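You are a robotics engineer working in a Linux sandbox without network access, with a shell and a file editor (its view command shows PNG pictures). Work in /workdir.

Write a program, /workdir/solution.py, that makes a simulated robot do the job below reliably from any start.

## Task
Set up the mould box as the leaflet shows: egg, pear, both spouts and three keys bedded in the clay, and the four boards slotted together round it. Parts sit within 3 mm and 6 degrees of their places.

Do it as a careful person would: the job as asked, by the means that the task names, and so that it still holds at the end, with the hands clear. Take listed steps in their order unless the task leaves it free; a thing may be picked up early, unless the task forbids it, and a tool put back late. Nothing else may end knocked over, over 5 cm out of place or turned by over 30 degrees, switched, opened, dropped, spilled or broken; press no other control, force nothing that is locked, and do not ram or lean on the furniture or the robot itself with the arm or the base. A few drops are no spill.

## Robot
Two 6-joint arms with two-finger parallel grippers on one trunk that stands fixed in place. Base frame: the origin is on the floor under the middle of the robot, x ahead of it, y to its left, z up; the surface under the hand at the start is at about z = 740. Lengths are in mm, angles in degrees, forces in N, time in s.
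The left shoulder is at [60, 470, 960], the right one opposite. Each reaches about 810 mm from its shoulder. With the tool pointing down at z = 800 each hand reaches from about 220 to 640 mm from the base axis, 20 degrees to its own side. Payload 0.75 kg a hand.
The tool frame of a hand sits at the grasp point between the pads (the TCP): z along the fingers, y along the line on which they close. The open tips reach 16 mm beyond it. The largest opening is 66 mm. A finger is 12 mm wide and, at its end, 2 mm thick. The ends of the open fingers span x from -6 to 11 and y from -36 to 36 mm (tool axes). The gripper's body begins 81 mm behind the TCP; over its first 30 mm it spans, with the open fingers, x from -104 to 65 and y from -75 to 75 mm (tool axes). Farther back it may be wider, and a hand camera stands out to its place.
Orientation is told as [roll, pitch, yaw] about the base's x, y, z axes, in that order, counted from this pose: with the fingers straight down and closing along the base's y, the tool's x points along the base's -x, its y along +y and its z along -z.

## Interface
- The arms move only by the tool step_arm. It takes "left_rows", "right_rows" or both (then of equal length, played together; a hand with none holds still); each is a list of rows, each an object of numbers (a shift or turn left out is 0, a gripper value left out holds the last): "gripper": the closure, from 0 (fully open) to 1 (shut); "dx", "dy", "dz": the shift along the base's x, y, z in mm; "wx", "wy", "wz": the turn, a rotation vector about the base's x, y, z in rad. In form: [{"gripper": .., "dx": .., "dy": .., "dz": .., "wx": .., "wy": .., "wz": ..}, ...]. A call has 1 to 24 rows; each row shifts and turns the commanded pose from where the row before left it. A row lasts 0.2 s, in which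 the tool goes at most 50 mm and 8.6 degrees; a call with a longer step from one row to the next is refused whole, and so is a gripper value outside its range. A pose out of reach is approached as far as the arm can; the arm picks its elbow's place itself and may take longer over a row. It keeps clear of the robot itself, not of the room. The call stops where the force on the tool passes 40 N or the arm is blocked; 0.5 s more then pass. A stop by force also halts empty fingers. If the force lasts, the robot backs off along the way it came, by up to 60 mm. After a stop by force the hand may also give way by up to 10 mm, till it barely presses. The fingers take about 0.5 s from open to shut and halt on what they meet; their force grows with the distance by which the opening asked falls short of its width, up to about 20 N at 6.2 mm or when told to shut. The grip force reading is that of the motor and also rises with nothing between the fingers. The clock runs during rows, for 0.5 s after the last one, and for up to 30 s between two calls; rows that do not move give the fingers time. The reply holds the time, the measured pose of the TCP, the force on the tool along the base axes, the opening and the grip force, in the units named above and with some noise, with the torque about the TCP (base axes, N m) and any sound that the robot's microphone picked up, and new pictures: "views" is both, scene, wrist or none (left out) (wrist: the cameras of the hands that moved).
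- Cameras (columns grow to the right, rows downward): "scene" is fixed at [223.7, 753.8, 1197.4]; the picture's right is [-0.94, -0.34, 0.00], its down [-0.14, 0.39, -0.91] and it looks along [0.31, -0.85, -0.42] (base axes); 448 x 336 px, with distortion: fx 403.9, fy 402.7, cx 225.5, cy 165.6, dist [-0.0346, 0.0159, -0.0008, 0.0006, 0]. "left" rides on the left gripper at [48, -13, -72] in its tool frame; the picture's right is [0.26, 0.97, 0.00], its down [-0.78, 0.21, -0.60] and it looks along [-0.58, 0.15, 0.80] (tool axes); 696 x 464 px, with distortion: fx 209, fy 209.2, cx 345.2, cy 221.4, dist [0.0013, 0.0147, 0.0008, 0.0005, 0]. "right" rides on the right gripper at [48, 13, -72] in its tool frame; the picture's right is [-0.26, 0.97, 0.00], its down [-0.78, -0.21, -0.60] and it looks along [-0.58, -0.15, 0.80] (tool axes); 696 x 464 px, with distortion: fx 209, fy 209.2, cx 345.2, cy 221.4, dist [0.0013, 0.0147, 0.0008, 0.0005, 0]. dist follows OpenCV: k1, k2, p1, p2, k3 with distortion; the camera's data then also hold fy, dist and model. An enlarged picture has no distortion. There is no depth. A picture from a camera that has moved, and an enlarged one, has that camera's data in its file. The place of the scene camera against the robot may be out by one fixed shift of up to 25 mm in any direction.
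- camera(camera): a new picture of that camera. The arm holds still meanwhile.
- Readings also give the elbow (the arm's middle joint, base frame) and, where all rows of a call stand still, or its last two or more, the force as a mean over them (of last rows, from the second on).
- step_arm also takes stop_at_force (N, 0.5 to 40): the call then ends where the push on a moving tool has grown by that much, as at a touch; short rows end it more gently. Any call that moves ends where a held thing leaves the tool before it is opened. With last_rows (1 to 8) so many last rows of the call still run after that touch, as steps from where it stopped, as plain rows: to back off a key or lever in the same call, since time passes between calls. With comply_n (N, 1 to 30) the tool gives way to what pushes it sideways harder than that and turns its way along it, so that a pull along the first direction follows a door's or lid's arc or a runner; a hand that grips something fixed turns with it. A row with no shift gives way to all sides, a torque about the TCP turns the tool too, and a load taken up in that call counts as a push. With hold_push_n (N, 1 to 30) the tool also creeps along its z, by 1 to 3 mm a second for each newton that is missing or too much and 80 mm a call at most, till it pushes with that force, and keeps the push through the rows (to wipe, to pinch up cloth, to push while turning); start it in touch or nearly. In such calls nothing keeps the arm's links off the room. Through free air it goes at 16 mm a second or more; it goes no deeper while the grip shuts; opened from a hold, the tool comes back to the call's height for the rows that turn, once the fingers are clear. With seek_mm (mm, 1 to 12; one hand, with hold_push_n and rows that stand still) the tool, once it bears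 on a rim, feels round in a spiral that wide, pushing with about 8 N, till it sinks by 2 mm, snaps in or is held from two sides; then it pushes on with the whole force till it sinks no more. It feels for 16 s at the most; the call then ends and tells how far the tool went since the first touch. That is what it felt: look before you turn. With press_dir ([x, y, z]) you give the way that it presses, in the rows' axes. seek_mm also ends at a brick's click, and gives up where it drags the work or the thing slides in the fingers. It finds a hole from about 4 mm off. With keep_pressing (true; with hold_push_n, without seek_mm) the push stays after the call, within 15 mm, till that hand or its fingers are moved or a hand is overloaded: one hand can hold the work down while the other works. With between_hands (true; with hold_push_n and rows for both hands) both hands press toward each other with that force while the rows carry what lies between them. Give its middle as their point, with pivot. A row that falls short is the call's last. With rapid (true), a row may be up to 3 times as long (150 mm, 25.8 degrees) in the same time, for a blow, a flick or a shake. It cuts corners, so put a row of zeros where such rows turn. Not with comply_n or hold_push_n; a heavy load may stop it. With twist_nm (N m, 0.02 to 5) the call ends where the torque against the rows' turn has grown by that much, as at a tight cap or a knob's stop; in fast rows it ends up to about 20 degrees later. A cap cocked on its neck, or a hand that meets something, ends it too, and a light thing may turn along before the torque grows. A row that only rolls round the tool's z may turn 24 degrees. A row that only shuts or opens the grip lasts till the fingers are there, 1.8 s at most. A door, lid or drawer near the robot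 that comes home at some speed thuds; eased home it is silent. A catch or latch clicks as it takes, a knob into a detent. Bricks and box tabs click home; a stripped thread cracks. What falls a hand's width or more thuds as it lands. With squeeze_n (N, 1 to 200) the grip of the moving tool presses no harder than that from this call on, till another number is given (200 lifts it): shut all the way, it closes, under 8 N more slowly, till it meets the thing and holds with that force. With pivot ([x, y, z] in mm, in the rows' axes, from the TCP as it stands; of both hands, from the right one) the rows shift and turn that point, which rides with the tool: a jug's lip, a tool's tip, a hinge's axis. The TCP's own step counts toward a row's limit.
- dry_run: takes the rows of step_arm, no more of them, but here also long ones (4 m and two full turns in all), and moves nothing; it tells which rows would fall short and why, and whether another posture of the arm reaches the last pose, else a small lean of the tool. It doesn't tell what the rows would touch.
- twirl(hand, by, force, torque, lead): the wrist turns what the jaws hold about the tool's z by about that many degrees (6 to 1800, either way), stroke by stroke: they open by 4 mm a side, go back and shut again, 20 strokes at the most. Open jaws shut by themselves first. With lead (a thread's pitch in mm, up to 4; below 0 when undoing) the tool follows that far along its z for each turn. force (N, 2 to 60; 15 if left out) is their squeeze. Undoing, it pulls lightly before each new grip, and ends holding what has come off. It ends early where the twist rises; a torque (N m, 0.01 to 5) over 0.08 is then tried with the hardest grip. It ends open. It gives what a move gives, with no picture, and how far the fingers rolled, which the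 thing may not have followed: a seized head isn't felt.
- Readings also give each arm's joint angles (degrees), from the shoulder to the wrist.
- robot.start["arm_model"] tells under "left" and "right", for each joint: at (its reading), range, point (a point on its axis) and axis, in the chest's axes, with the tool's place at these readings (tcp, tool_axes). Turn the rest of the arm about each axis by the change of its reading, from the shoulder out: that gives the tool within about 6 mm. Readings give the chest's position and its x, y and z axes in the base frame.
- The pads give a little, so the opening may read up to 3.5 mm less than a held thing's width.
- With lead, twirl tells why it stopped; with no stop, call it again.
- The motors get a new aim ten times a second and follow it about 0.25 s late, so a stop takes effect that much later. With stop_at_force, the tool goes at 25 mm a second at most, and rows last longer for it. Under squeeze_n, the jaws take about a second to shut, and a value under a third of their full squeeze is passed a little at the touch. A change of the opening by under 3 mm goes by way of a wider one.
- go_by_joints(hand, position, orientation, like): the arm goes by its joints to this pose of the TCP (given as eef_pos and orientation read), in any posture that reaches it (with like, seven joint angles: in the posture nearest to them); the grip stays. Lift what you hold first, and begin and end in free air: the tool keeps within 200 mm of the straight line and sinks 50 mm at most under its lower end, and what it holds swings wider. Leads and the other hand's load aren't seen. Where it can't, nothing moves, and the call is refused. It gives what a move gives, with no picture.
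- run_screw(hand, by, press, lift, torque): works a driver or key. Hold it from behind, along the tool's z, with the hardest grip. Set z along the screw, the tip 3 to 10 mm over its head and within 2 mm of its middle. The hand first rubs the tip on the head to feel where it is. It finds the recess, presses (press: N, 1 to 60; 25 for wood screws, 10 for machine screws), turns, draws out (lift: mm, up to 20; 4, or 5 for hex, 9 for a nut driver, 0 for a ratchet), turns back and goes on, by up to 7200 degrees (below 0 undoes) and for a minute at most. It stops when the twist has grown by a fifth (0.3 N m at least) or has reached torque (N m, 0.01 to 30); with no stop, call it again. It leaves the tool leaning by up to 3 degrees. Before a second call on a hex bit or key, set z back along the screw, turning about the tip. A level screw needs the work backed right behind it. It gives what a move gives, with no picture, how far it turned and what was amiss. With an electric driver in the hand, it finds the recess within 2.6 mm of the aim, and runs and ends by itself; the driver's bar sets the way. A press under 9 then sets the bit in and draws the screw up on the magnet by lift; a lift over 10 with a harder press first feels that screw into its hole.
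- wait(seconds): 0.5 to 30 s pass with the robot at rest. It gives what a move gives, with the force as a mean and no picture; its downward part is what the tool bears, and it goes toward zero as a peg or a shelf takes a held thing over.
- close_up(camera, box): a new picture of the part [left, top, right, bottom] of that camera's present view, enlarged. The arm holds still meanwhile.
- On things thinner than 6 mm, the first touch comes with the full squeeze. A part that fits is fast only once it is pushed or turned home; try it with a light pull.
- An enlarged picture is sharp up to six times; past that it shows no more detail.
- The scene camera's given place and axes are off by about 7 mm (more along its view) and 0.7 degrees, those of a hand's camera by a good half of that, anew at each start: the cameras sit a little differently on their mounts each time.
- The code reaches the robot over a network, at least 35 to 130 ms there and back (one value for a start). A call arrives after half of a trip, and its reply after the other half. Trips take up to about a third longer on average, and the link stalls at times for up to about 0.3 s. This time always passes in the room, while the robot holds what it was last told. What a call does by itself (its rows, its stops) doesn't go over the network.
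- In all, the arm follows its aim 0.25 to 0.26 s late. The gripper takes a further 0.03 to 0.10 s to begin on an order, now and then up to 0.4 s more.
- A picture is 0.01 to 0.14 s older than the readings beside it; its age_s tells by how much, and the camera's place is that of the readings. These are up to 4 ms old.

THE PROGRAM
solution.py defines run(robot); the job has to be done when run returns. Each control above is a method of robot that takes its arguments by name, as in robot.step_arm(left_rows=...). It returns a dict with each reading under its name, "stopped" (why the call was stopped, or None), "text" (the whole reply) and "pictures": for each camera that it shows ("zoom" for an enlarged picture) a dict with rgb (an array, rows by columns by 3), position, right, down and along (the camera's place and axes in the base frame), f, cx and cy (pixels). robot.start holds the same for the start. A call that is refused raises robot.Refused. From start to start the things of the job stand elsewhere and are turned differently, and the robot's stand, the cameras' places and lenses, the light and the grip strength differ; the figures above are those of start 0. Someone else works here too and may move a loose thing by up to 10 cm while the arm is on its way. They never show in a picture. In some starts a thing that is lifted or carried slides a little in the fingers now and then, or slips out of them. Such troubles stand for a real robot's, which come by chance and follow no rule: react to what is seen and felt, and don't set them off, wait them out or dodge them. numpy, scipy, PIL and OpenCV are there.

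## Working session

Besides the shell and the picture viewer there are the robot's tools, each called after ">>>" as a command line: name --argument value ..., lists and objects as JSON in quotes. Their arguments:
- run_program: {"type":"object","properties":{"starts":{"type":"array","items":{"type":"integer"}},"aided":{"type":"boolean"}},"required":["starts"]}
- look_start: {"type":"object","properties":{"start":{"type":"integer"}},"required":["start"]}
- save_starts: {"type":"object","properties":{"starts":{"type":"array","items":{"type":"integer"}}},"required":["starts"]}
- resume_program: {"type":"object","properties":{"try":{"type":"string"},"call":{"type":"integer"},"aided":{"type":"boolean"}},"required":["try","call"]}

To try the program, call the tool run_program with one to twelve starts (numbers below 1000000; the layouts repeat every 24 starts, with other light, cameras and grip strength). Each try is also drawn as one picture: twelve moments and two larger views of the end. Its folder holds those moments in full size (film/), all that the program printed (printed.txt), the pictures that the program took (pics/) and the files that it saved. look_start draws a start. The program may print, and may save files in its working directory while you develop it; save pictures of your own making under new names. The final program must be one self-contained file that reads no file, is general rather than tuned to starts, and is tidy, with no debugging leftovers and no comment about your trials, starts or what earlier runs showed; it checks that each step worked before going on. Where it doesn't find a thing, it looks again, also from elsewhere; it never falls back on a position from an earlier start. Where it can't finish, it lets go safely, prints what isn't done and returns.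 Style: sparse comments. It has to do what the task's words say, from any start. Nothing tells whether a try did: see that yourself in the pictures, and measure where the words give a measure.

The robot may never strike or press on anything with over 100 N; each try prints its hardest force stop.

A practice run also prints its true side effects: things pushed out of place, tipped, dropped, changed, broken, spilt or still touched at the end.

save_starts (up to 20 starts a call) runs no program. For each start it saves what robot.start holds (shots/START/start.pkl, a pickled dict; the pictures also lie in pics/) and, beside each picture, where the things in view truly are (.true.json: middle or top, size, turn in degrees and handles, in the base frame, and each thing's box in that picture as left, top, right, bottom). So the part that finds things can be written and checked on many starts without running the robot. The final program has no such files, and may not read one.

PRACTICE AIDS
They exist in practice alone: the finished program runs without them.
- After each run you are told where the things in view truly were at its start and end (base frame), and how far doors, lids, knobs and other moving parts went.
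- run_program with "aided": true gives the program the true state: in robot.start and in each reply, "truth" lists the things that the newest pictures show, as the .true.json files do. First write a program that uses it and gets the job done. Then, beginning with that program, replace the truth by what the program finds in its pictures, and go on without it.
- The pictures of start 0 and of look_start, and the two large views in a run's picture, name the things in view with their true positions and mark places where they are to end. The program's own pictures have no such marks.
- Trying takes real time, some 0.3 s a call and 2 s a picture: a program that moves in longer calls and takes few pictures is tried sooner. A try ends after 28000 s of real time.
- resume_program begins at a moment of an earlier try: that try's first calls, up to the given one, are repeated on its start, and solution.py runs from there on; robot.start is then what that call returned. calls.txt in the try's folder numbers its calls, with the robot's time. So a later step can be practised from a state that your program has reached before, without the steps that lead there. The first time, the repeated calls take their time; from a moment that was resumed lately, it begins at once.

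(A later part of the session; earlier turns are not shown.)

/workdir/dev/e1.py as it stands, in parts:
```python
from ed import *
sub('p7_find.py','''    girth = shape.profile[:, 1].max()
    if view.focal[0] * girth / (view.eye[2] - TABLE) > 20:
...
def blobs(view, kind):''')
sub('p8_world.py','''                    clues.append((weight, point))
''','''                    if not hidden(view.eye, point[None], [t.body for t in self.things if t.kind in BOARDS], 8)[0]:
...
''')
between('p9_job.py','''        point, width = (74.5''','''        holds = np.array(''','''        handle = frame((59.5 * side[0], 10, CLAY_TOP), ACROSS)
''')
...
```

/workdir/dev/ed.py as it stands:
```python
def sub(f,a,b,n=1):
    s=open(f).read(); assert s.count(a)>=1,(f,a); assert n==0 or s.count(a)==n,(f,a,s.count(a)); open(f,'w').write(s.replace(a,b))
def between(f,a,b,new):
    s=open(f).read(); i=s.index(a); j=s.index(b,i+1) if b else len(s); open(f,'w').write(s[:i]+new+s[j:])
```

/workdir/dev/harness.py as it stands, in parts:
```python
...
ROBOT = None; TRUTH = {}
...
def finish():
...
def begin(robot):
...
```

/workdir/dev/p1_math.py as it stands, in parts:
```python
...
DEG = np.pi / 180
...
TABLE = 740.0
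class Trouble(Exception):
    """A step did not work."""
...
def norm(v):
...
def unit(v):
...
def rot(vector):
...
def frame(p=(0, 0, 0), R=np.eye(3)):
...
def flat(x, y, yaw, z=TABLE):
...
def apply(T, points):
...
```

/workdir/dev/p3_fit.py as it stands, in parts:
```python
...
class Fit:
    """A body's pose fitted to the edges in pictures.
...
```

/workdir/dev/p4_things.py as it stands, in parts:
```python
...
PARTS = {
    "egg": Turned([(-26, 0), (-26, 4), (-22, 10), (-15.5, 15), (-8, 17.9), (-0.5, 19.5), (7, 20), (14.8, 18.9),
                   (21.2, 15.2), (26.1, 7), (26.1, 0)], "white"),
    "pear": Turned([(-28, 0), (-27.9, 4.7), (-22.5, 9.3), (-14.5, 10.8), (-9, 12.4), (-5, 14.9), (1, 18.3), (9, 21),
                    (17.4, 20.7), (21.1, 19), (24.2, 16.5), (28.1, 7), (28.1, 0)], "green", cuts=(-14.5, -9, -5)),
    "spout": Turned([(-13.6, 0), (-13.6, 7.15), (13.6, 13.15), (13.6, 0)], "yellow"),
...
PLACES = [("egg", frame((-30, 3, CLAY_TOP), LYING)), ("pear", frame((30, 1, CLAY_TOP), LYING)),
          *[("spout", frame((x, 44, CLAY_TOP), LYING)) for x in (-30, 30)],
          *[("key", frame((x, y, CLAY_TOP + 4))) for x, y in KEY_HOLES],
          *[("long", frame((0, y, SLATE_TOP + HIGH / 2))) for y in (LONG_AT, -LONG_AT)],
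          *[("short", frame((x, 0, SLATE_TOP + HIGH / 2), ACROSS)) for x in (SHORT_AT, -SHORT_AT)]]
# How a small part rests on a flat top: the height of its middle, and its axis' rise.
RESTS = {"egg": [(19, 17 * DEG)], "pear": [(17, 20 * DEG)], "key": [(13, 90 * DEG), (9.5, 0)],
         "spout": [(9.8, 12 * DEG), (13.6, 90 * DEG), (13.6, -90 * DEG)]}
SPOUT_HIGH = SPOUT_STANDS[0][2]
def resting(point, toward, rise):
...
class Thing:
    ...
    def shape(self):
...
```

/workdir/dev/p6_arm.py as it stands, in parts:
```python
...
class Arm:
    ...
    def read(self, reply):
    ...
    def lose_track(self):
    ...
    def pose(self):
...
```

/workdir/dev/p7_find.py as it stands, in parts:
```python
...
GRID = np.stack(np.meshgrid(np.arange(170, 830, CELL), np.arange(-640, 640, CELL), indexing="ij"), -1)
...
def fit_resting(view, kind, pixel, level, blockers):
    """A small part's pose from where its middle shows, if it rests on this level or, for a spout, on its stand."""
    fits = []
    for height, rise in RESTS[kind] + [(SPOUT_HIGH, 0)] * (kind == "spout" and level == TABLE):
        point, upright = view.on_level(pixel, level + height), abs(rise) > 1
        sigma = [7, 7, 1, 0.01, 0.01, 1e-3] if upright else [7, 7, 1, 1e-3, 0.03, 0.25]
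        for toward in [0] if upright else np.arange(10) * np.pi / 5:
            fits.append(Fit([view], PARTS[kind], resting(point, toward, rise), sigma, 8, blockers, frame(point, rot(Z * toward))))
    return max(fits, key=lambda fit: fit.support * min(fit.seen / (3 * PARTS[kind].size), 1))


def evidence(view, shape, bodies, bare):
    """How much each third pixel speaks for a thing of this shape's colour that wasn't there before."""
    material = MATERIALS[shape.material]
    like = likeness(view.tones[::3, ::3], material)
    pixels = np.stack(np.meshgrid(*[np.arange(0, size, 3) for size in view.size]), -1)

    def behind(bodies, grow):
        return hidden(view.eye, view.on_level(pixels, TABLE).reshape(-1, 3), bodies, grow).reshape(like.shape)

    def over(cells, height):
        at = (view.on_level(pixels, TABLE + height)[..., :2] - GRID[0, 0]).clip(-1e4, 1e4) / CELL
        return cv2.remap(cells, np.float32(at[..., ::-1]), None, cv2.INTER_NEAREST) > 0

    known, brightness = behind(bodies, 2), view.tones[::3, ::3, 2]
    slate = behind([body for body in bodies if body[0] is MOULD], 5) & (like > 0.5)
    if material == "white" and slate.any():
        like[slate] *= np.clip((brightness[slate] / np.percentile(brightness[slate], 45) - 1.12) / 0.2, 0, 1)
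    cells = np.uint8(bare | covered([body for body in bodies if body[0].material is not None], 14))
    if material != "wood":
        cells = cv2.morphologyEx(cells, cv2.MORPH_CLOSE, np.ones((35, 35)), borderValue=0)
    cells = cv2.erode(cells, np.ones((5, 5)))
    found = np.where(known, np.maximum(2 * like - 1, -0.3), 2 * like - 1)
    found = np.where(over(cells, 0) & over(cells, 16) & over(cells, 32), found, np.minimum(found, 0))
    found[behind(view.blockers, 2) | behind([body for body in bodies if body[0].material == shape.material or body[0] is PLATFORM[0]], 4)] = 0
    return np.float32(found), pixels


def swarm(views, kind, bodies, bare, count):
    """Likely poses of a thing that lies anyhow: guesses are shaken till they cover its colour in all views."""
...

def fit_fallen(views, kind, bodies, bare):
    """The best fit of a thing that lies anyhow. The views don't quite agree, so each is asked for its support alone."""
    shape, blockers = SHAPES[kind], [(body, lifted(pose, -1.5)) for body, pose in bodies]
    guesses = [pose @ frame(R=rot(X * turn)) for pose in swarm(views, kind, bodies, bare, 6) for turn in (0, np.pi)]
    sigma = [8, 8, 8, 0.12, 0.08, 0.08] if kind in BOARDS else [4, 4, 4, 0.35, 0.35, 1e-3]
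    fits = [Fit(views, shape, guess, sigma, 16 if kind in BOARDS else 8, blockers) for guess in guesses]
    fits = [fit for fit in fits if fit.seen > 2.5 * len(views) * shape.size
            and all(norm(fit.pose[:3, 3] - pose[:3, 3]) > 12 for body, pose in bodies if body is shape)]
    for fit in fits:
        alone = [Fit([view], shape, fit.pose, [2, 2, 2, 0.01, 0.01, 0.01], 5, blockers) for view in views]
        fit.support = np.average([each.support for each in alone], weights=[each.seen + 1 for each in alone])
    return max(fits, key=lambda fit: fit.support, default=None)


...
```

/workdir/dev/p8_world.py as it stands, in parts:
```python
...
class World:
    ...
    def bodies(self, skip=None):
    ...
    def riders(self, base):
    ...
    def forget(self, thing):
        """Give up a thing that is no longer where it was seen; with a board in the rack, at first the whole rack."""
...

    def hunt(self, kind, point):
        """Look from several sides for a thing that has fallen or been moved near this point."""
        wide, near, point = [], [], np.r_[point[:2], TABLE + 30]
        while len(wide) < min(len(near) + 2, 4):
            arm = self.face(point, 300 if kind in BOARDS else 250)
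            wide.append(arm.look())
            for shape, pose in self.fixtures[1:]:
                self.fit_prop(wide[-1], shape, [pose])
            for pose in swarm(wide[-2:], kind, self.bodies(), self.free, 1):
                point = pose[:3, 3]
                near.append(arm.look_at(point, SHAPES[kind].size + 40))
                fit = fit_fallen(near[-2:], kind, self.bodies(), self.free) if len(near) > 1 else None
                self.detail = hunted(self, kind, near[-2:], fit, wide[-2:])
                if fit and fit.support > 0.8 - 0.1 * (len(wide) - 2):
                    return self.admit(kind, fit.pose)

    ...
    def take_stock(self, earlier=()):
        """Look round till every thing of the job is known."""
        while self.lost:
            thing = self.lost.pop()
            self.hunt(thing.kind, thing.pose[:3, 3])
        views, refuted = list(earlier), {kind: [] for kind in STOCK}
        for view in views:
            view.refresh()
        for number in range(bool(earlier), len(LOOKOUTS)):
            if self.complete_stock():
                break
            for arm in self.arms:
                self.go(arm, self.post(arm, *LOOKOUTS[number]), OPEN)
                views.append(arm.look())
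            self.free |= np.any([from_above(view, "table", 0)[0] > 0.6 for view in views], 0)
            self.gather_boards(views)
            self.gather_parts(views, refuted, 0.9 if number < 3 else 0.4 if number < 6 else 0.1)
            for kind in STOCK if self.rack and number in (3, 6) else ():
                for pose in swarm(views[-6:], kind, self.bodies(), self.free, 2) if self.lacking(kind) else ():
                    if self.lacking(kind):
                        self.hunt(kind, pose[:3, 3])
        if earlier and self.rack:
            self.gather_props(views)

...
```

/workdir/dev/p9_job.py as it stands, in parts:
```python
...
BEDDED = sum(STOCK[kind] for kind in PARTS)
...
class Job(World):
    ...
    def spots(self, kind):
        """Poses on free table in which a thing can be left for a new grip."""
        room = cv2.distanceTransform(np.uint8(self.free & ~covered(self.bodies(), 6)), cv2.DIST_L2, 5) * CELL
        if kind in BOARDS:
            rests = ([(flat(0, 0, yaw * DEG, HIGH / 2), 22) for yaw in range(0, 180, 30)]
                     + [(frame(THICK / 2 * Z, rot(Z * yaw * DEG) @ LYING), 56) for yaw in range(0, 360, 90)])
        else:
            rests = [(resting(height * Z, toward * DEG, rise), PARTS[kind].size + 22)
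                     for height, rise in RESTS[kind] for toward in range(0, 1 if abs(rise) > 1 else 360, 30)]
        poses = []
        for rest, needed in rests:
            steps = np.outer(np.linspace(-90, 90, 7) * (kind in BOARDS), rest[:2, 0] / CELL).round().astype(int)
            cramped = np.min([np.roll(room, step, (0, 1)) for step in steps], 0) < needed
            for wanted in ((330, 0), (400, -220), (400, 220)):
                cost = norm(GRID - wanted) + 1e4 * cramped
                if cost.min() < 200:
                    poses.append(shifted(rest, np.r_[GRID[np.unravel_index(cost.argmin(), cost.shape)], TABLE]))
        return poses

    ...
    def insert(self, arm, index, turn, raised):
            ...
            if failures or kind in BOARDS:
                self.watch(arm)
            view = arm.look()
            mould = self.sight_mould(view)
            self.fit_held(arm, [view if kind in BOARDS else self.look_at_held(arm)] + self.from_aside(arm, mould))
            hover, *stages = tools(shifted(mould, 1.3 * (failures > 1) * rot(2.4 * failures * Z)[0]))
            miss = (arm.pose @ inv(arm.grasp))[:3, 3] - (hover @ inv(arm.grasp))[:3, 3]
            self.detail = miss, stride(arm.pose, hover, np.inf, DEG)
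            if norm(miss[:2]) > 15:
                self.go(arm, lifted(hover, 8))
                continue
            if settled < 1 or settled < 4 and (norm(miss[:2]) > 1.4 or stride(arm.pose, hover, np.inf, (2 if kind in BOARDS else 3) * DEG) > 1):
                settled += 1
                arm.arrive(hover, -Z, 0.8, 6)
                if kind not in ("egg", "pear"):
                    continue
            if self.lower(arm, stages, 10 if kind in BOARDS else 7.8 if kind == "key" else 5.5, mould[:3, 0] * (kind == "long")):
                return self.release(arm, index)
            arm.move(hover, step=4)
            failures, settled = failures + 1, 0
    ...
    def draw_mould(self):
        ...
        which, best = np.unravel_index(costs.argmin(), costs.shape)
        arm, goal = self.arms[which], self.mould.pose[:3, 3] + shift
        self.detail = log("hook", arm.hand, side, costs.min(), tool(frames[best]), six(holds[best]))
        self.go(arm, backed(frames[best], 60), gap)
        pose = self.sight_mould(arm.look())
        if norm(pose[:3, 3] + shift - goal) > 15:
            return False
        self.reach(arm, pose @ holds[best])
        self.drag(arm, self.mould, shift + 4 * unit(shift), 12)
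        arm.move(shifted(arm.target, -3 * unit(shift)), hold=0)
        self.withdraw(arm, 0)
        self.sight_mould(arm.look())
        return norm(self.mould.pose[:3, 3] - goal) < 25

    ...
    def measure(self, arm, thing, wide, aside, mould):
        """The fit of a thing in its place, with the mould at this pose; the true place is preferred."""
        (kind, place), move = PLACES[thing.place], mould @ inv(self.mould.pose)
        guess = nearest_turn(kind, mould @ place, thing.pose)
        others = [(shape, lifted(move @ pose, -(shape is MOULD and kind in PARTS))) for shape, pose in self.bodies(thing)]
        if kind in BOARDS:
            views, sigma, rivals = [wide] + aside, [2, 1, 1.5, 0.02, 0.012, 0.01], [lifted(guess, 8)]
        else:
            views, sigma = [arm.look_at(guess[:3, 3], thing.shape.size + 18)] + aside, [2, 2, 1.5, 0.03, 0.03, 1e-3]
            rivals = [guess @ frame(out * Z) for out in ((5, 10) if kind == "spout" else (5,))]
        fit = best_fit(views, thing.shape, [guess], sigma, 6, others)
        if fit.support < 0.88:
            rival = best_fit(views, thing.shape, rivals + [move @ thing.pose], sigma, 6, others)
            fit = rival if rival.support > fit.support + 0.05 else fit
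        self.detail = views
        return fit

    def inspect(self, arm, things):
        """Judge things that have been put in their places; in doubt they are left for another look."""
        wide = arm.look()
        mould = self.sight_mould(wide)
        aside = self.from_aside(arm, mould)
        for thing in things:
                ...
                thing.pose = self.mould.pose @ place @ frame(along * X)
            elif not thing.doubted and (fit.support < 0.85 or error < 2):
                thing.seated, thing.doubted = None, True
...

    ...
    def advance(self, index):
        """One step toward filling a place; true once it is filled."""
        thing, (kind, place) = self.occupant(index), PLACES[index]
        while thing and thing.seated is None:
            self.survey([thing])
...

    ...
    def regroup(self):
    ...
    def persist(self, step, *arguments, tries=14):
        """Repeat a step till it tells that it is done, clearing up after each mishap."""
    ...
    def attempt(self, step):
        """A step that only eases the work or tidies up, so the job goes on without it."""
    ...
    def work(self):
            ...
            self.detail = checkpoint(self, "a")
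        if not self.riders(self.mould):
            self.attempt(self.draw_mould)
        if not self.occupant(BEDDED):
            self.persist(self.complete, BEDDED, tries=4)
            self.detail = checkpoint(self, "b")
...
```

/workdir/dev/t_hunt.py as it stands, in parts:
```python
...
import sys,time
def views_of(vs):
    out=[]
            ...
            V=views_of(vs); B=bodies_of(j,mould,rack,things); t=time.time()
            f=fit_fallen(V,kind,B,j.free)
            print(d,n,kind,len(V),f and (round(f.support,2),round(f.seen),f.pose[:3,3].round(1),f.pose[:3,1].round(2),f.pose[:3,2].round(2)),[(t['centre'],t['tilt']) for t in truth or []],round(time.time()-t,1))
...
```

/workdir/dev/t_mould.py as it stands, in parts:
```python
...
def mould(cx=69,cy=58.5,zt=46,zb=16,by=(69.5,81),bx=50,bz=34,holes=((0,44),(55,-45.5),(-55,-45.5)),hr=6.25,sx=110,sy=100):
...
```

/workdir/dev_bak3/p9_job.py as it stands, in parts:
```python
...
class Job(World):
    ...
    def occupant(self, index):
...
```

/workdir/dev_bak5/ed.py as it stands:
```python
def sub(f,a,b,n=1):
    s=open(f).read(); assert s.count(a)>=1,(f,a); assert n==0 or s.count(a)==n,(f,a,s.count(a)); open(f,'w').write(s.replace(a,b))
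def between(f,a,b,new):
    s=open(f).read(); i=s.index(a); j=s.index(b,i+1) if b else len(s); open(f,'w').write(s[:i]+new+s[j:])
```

View /workdir/v/a.png

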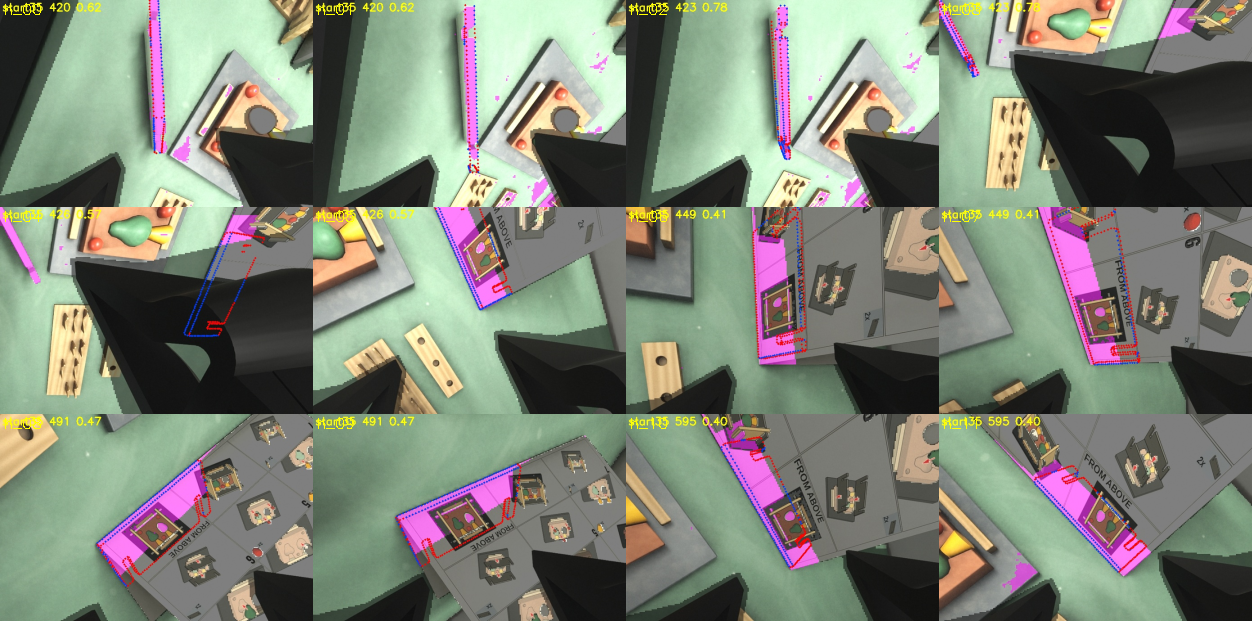

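```bash
cd /workdir/dev; cat > /tmp/e.py <<'E'
from ed import *
sub('p7_find.py',"np.ones((35, 35)), borderValue=0)\n","np.ones((35, 35)), borderValue=0) & (bare | (GRID[..., 0] < 680))\n")
sub('p7_find.py',"def fit_fallen(views, kind, bodies, bare):","def fit_fallen(views, kind, bodies, bare, last):")
sub('p7_find.py',"guesses = [pose @ frame(R=rot(X * turn)) for pose in swarm(views, kind, bodies, bare, 6) for turn in (0, np.pi)]","guesses = [last] + [pose @ frame(R=rot(X * turn)) for pose in swarm(views, kind, bodies, bare, 6) for turn in (0, np.pi)]")
sub('p8_world.py',"""    def hunt(self, kind, point):
        \"\"\"Look from several sides for a thing that has fallen or been moved near this point.\"\"\"
        wide, near, point = [], [], np.r_[point[:2], TABLE + 30]""","""    def hunt(self, kind, last):
        \"\"\"Look from several sides for a thing that has fallen or been moved near this pose.\"\"\"
        wide, near, point = [], [], np.r_[last[:2, 3], TABLE + 30]""")
sub('p8_world.py',"self.bodies(), self.free) if len(near) > 1","self.bodies(), self.free, last) if len(near) > 1")
sub('p8_world.py',"self.hunt(thing.kind, thing.pose[:3, 3])","self.hunt(thing.kind, thing.pose)")
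sub('p8_world.py',"self.hunt(kind, pose[:3, 3])","self.hunt(kind, pose)")
sub('t_hunt.py',"f=fit_fallen(V,kind,B,j.free)","f=fit_fallen(V,kind,B,j.free,LASTP)")
sub('t_hunt.py',"def views_of","LASTP=flat(326.7,-1.3,120*DEG,TABLE+40)\ndef views_of")
E
PYTHONPATH=. python3 /tmp/e.py; python3 t_hunt.py 031_start35:420,423,426,449 | cut -c1-200; cd ..; ./L 031_start48 "plan|lower|TROUBLE|hunt|refit|held|deliv|part pear" 60 9999 190 | uniq | head -70
```

```text
031_start35 420 long 2 (np.float64(0.75), 1062, array([326.2,  -4.7, 781.1]), array([-0.87, -0.48,  0.06]), array([0.03, 0.06, 1.  ])) [([332.0, 2.0, 780.0], 0), ([562.0, 292.0, 788.0], 0)] 3.4
031_start35 423 long 2 (np.float64(0.75), 619, array([328.7,  -2.7, 782.1]), array([0.87, 0.49, 0.04]), array([ 0.04,  0.01, -1.  ])) [([332.0, 2.0, 780.0], 0), ([562.0, 292.0, 788.0], 0)] 3.4
031_start35 426 long 2 None [([332.0, 2.0, 780.0], 0), ([562.0, 292.0, 788.0], 0)] 1.8
031_start35 449 long 2 None [([332.0, 2.0, 780.0], 0), ([562.0, 292.0, 788.0], 0)] 2.2
 60 113 refit support 1.00 150.64
 60 113 refit egg [ 486.8 -421.1 762.1]
 66 124 held egg 1 0.98 149.87 gap 38.40 at [ 6.5 0.5 12.5] axis [-0.965, -0.008, -0.261] shift [-0.5 0.5 -0. 0. -0.9 0.2] one [-0. -0. -0.1] 1.22
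 66 124 delivery station 28 of 37 raised 0.00 at [329.5 -6.1 771.7] lean 2 to -94 camx 90
 69 130 held egg 1 0.96 147.93 gap 38.20 at [ 6.3 0.5 12.3] axis [-0.962, -0.001, -0.272] shift [-0.2 -0. -0.2 0. -0.7 -0.4] one [-0. 0. -0.1] 0.86
 73 138 lower True miss None [ 1.1 0.5 -1.2] [-0.3 0.8 2.9] F [-1.3 -3. 5.1]
 76 144 === plan 0 egg left cost 4.59 1 at [332.3 3.5 768.4] lean 32 to -105 camx -88
 81 157 refit support 0.97 150.18
 81 157 refit egg [330.7 1.1 762.1]
 87 167 held egg 1 0.95 144.59 gap 38.20 at [ 1.7 -0.3 11. ] axis [0.928, -0.022, 0.371] shift [ 2.8 -0.3 0.9 -0. -8. -1. ] one [-0. -0.1 -0.1] 3.57
 87 167 delivery station 0 of 1 raised 6.75 at [490. 33.1 795.6] lean 22 to -8 camx -4
 93 181 held egg 2 0.77 255.12 gap 38.20 at [ 1.6 -0.3 11.2] axis [0.91, -0.02, 0.414] shift [-0.1 -0. 0.2 -0. -2.7 0.1] one [ 0.1 -0. -0.1] 2.18
101 199 lower True miss ([0.3, 0.8, 7.3], (2.7815438736065587)) [-1.6 -0.8 -3.2] [-1.1 -0.1 0.5] F [-2.5 2.5 3.3]
107 204 === plan 1 pear right cost 12.86 37 at [ 663.2 -160.4 769.7] lean 34 to 26 camx 67
111 222 part pear 0.99 194.93 [ 676.6 -147.1 758.5] -130.06 18.81
111 222 refit support 0.99 194.93
111 222 refit pear [ 676.6 -147.1 758.5]
119 237 held pear 1 0.99 165.54 gap 40.00 at [10.6 -0.3 19. ] axis [-0.67, 0.043, -0.741] shift [-0.3 0.2 0.1 0.2 1.3 -3.4] one [-0. -0. 0.] 0.04
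119 237 delivery station 14 of 37 raised 0.00 at [ 460.3 -196.5 768.9] lean 29 to -44 camx -74
120 244 TROUBLE the right arm stopped: stopped in row 24 (right hand): the held thing left the tool; the commanded pose is now the measured one
126 250 hunt first pear
129 255 hunt pear 2 0.93 413.99 [ 637.6 -130.4 745. ] y [-0.03, -1.0, -0.08] z [-0.12, -0.08, 0.99] truth [[639.0, -131.0, 768.0], 90)]
129 255 === plan 1 pear right cost 14.13 37 at [ 631.1 -132. 767. ] lean 41 to 4 camx 174
131 270 part pear 0.79 202.00 [ 647.4 -130.3 754.5] 174.35 16.64
131 270 refit support 0.79 202.00
131 270 refit pear [ 647.4 -130.3 754.5]
131 270 TROUBLE the pear has moved
133 274 === plan 1 pear right cost 12.29 37 at [ 627.6 -129.4 765.7] lean 34 to 9 camx -16
137 287 part pear 0.63 204.42 [ 642. -121.9 753.1] -132.28 22.05
137 287 TROUBLE the pear is not where it was
143 294 hunt first pear
146 299 hunt pear 2 0.92 416.40 [ 637.3 -128.7 740.9] y [-0.31, -0.95, -0.09] z [-0.05, -0.08, 1.0] truth [[639.0, -131.0, 768.0], 90)]
146 299 === plan 1 pear right cost 13.96 37 at [ 634. -133.5 763.2] lean 39 to 55 camx -126
149 318 part pear 0.78 214.00 [ 643.7 -120.6 754.1] -132.75 18.07
149 318 refit support 0.78 214.00
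149 318 refit pear [ 643.7 -120.6 754.1]
149 318 TROUBLE the pear has moved
151 322 === plan 1 pear right cost 11.95 37 at [ 629.8 -134.3 765.7] lean 32 to 35 camx 56
155 336 part pear 0.52 197.24 [ 643. -123.1 752.7] -135.95 23.41
155 336 refit support 0.80 210.72
155 336 refit pear [ 642.6 -123.8 749.9]
155 336 TROUBLE the pear has moved
157 339 === plan 1 pear right cost 18.30 37 at [ 629.6 -135.3 765.3] lean 28 to 32 camx 55
160 346 part pear 0.51 197.35 [ 643.3 -123.3 752.8] -138.79 23.76
160 346 refit support 0.79 204.83
160 346 refit pear [ 641.5 -123.7 749.2]
166 356 held pear 1 0.88 152.71 gap 40.20 at [ 3.8 -0.5 23.3] axis [-0.092, 0.072, -0.993] shift [ -0.2 0.3 -0.9 2.2 -21.3 -6.4] one [-0.1 0.3 0. ] 1.48
166 356 TROUBLE the pear can't be put down as it is held
172 371 lower True miss None [ 0.7 -1.6 -0.6] [-1.1 0.9 1.1] [-1.2 0.4 0.7] F [-1. -2.6 1.3]
180 381 hunt first pear
183 386 hunt pear 2 0.94 376.94 [321.6 0.7 744.6] y [0.7, 0.67, -0.25] z [0.31, 0.03, 0.95] truth [[329.0, 0.0, 768.0], 90)]
183 386 === plan 1 pear right cost 11.67 37 at [323.7 1. 767.2] lean 23 to 4 camx -176
185 398 part pear 0.72 174.00 [335.8 3.9 754.4] -172.60 17.79
185 398 refit support 0.68 204.44
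185 398 refit pear [324.1 1.6 745. ]
185 398 TROUBLE the pear has moved
187 402 === plan 1 pear right cost 12.94 37 at [326.7 -2.1 767.3] lean 38 to 101 camx -92
190 412 part pear 0.69 176.00 [320.2 11.4 754.3] -63.68 20.05
190 412 TROUBLE the pear is not where it was
```

```bash
cd /workdir/dev; cat > /tmp/e.py <<'E'
from ed import *
sub('p7_find.py',"""    fits = [fit for fit in fits if fit.seen > 2.5 * len(views) * shape.size
""","""    fits = [fit for fit in fits if fit.seen > 2.5 * len(views) * shape.size and apply(fit.pose, shape.tips)[:, 2].min() > TABLE - 9
""")
sub('p4_things.py',"""RESTS = {"egg": [(19, 17 * DEG)], "pear": [(17, 20 * DEG)], "key": [(13, 90 * DEG), (9.5, 0)],
         "spout": [(9.8, 12 * DEG), (13.6, 90 * DEG), (13.6, -90 * DEG)]}""",
"""RESTS = {"egg": [(19, 17 * DEG), (26, -90 * DEG)], "pear": [(17, 20 * DEG), (28, -90 * DEG)], "key": [(13, 90 * DEG), (9.5, 0)],
         "spout": [(9.8, 12 * DEG), (13.6, 90 * DEG), (13.6, -90 * DEG)]}""")
sub('p7_find.py',"""            fits.append(Fit([view], PARTS[kind], resting(point, toward, rise), sigma, 8, blockers, frame(point, rot(Z * toward))))
    return max(fits, key=lambda fit: fit.support * min(fit.seen / (3 * PARTS[kind].size), 1))""",
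"""            fit = Fit([view], PARTS[kind], resting(point, toward, rise), sigma, 8, blockers, frame(point, rot(Z * toward)))
            fits.append((fit.support * min(fit.seen / (3 * PARTS[kind].size), 1) - 0.05 * (rise < 0), fit))
    return max(fits, key=lambda option: option[0])[1]""")
sub('p9_job.py',"""for height, rise in RESTS[kind] for toward in range(0, 1 if abs(rise) > 1 else 360, 30)]""","""for height, rise in RESTS[kind] if height < 20 for toward in range(0, 1 if abs(rise) > 1 else 360, 30)]""")
sub('p9_job.py',"fit = rival if rival.support > fit.support + 0.05 else fit","fit = rival if rival.support > fit.support + (0.15 if thing.proven else 0.05) else fit")
sub('p9_job.py',"elif not thing.doubted and (fit.support < 0.85 or error < 2):","elif not thing.doubted and (fit.support < 0.85 or error < 2 or thing.proven):")
sub('p9_job.py',"shift + 4 * unit(shift), 12)","shift + 18 * unit(shift), 12)")
sub('p9_job.py',"return norm(self.mould.pose[:3, 3] - goal) < 25","return norm(self.mould.pose[:3, 3] - goal) < 15")
sub('p9_job.py',"""        if not self.riders(self.mould):
            self.attempt(self.draw_mould)
        if not self.occupant(BEDDED):""","""        if not self.occupant(BEDDED):""")
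sub('p9_job.py',"""        thing, (kind, place) = self.occupant(index), PLACES[index]
        while thing and""","""        if not self.riders(self.mould):
            self.attempt(self.draw_mould)
        thing, (kind, place) = self.occupant(index), PLACES[index]
        while thing and""")
sub('p9_job.py',"""            if norm(miss[:2]) > 15:
                self.go""","""            if norm(miss[:2]) > 15:
                if not self.riders(self.mould):
                    raise Trouble("the mould has moved")
                self.go""")
E
PYTHONPATH=. python3 /tmp/e.py;  python3 t_hunt.py 031_start48:129,146,183 | cut -c1-200; cat x_all.py x_inject.py x_dropb.py x_drops.py
```

```text
031_start48 129 pear 2 (np.float64(0.92), 450, array([ 636.4, -130.2,  769.3]), array([-0.4 ,  0.92,  0.01]), array([-0.02, -0.  , -1.  ])) [([639.0, -131.0, 768.0], 90)] 2.9
031_start48 146 pear 2 (np.float64(0.9), 448, array([ 637.2, -129.6,  766.3]), array([ 0.57,  0.82, -0.03]), array([-0.05, -0.01, -1.  ])) [([639.0, -131.0, 768.0], 90)] 2.4
031_start48 183 pear 2 (np.float64(0.85), 483, array([325.9,   1.3, 768.3]), array([-0.74, -0.67,  0.04]), array([-0.04, -0.02, -1.  ])) [([329.0, 0.0, 768.0], 90)] 2.2


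def run(robot):
    job = begin(robot); t0 = _time.process_time()
    try:
        try: job.work()
        except (Trouble, robot.Refused) as e: print("gave up:", e)
        job.stand_down()
        missing = [kind for index, (kind, _) in enumerate(PLACES) if not (job.occupant(index) and job.occupant(index).seated)]
        print("MISSING" if missing else "DONE", missing)
    except Enough as e: print("enough:", e)
    finally:
        print(ROBOT.n, ROBOT.t, ROBOT.pics, "cpu", round(_time.process_time() - t0)); finish()

INJECT = {"left": 0, "seen": set()}
def arm_inject(kinds):
    _pick, _follow = Job.pick, Arm.follow
    def pick(self, arm, thing, T):
        _pick(self, arm, thing, T)
        key = next(i for i in range(11) if PLACES[i][0] == thing.kind and not self.occupant(i))
        if thing.kind in kinds and key not in INJECT["seen"]:
            INJECT["seen"].add(key); INJECT["arm"] = arm
    def follow(self, path, **k):
        if INJECT.get("arm") is self and self.held and len(path) > 5 and "gap" in k:
            INJECT["arm"] = None
            rng = np.random.default_rng(int(abs(self.q).sum() * 1e6))
            part = path[:max(2, int(len(path) * min(rng.uniform(0.15, 1.15), 1)))]
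            _follow(self, part, hold=0)
            log("INJECT drop", self.held.kind, "at", self.held.pose[:3, 3], "from mould", len(part), len(path))
            self.grip(self.gap + 14); self.send([{"dx": 0.0}] * 3); self.grip(0)
            COUNT[0] -= 1
            raise Trouble("injected")
        return _follow(self, path, **k)
    Job.pick, Arm.follow = pick, follow

def run(robot):
    job = begin(robot); arm_inject(BOARDS); COUNT[1] = 9
    try:
        if not job.mould: job.take_stock(job.calibrate()); checkpoint(job, "a")
        job.attempt(job.draw_mould); log("mould now", six(job.mould.pose))
        for index in range(7, 11): job.persist(job.advance, index)
        print("DONE")
    except (Enough, Trouble) as e: print("enough:", e)
    finally: print(ROBOT.n, ROBOT.t); finish()

def run(robot):
    job = begin(robot); arm_inject(PARTS); COUNT[1] = 7
    try:
        if not job.mould: job.take_stock(job.calibrate()); checkpoint(job, "a")
        job.attempt(job.draw_mould); log("mould now", six(job.mould.pose))
        job.persist(job.complete, BEDDED, tries=3)
        print("DONE")
    except (Enough, Trouble) as e: print("enough:", e)
    finally: print(ROBOT.n, ROBOT.t); finish()
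```

```bash
cd /workdir/dev; cat > /tmp/e.py <<'E'
from ed import *
sub('p9_job.py',"""            if norm(miss[:2]) > 15:
                if not self.riders(self.mould):
                    raise Trouble("the mould has moved")
                self.go""","""            if miss[0] < -15 and not self.riders(self.mould):
                raise Trouble("the mould has moved away")
            if norm(miss[:2]) > 15:
                self.go""")
E
PYTHONPATH=. python3 /tmp/e.py; cat build.py; cat > x_up.py <<'E'

def run(robot):
    job = begin(robot)
    for arm in job.arms: arm.read(robot.start); arm.lose_track(); arm.closure = 1.0 * (arm.gap < 30)
    try:
        job.forget(next(t for t in job.things if t.kind == "pear")); job.regroup()
        job.persist(job.advance, 1)
        print("DONE")
    except (Enough, Trouble) as e: print("enough:", e)
    finally: print(ROBOT.n, ROBOT.t); finish()
E
cd ..; python3 dev/build.py 031_start48:1 x_up; sed -n 118,123p runs/031_start48/calls.txt
```

```text
import sys,os,base64,pickle,zlib
PARTS='p1_math p2a_colour p2_shapes p3_fit p4_things p5_plan p6_arm p7_find p8_world p9_job'.split()
s=''.join(open(f'/workdir/dev/{p}.py').read() for p in PARTS)
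args=[a for a in sys.argv[1:] if ':' not in a]; res=[a for a in sys.argv[1:] if ':' in a]
if args:
    s+=open('/workdir/dev/harness.py').read()
    if res:
        d,k=res[0].split(':'); d='/workdir/runs/'+d; n=int(d.split('start')[1].split('_')[0])
        if os.path.exists(d+'/lenses.pkl'): L=open(d+'/lenses.pkl','rb').read()
        else:
            P=pickle.load(open(f'/workdir/shots/{n}/start.pkl','rb'))['pictures']
            L=pickle.dumps({c:{**p,'rgb':0*p['rgb']} for c,p in P.items()})
        enc=lambda b: repr(base64.b64encode(zlib.compress(b)))
        s+=f"STATE = {enc(open(f'{d}/state_{k}.pkl','rb').read())}\nLENSES = {enc(L)}\n"
        print([l.split()[0] for l in open(d+'/log.txt') if l.split()[2:]==['checkpoint',k]])
    s+=''.join(open(f'/workdir/dev/{p}.py').read() for p in args)
else:
    s=''.join(l for l in s.splitlines(True) if 'self.detail' not in l)
compile(s,'solution.py','exec'); open('/workdir/solution.py','w').write(s); print(len(s.splitlines()),'lines')
['107']
2410 lines
118 237.1 s step_arm
119 237.1 s close_up
120 243.7 s step_arm
121 244.7 s step_arm
122 247.1 s step_arm
123 249.3 s step_arm
```

>>> resume_program --try "031_start48" --call 122 --aided true

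```text
start 48: the program ran to its end; ended at 310 s after 36 calls; force stops 0; side effects: none; picture: runs/032_start48/film.png
truly, at the start (base frame, mm): mould board middle [495.0, 1.0, 763.0], turned -93.0 degrees; clay egg middle [489.0, -422.0, 759.0], turned -75.0 degrees; pouring spout middle [395.0, -245.0, 774.0], turned -82.0 degrees; clay pear middle [681.0, -148.0, 757.0], turned 129.0 degrees; pouring spout middle [411.0, -354.0, 774.0], turned -82.0 degrees; mould key middle [648.0, 100.0, 753.0], turned -155.0 degrees; mould key middle [509.0, -314.0, 753.0], turned -94.0 degrees; mould key middle [346.0, -116.0, 753.0], turned -90.0 degrees; long board middle [381.0, 290.0, 788.0], turned -119.0 degrees; short board middle [421.0, 267.0, 788.0], turned -119.0 degrees; long board middle [461.0, 245.0, 788.0], turned -119.0 degrees; short board middle [501.0, 222.0, 788.0], turned -119.0 degrees; model rest middle [385.0, -271.0, 755.0], turned -82.0 degrees; board rack middle [441.0, 256.0, 754.0], turned -119.0 degrees; key block middle [555.0, -235.0, 748.0], turned -90.0 degrees
truly, at the end (base frame, mm): mould board middle [495.0, 1.0, 763.0], turned -93.0 degrees; clay egg middle [499.0, 31.0, 786.0], turned -93.0 degrees; pouring spout middle [395.0, -245.0, 774.0], turned -82.0 degrees; clay pear middle [494.0, -29.0, 786.0], turned -110.0 degrees; mould key middle [648.0, 100.0, 753.0], turned -155.0 degrees; mould key middle [509.0, -314.0, 753.0], turned -94.0 degrees; mould key middle [346.0, -116.0, 753.0], turned -90.0 degrees; long board middle [381.0, 290.0, 788.0], turned -119.0 degrees; short board middle [421.0, 267.0, 788.0], turned -119.0 degrees; long board middle [461.0, 245.0, 788.0], turned -119.0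 degrees; short board middle [501.0, 222.0, 788.0], turned -119.0 degrees; key block middle [555.0, -235.0, 748.0], turned -90.0 degrees; model rest middle [385.0, -271.0, 755.0], turned -82.0 degrees; board rack middle [441.0, 256.0, 754.0], turned -119.0 degrees; leaflet middle [844.0, 57.0, 873.0], turned -96.0 degrees
DONE
143 309.1
```

```bash
cd /workdir; ./L 032_start48 "plan|lower|TROUBLE|hunt|refit|held|deliv|part pear| set |truth" 60 9999 190 | uniq | head -70; python3 dev/build.py x_all
```

```text
111 251 hunt first pear
115 254 hunt pear 2 0.78 472.73 [ 629. -131. 767.2] y [-0.56, -0.7, -0.43] z [0.52, 0.1, -0.85] truth [[639.0, -131.0, 768.0], 90)]
118 262 hunt pear 2 0.92 448.50 [ 636.5 -130.5 766.6] y [-0.12, -0.99, -0.0] z [-0.02, 0.0, -1.0] truth [[639.0, -131.0, 768.0], 90)]
118 262 === plan 1 pear right cost 7.95 1 at [ 633.4 -134.5 764.8] lean 40 to 54 camx -128
121 274 part pear 0.96 177.37 [ 635.3 -129.9 769.1] -107.18 -89.48
121 274 refit support 0.96 177.37
121 274 refit pear [ 635.3 -129.9 769.1]
128 287 held pear 1 0.92 152.18 gap 40.20 at [-4.3 0.3 2.3] axis [0.654, 0.003, 0.756] shift [ 1.4 0.2 -0.5 0. -0.2 -0.2] one [-0. -0. -0.] 0.04
128 287 delivery station 0 of 1 raised 8.34 at [491.6 -27. 790.7] lean 49 to -4 camx -1
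133 296 held pear 2 0.77 266.70 gap 39.80 at [-4.6 0.5 4.5] axis [0.659, -0.032, 0.751] shift [-0.3 -0.1 2.2 0.2 0.5 -2.8] one [-0.5 -0.1 0.5] 1.02
133 296 truth: est-true [0.6 0.4 1. ] est [30.5 3. 69. ] tilt 76
137 304 lower True miss ([2. , -0.7, 4.7], (2.8003229936241754)) [-0.5 0.2 1. ] [-0.2 -0.3 -1.3] F [-2.5 -4.4 0.9]
143 309 set 1 pear True 0.94 off [0.3 0.1 0.6] turn 1.80 2
143 309 truth: est-true [0.3 0.5 0.6] est [30.3 1.1 46.6] tilt 84
2411 lines
```

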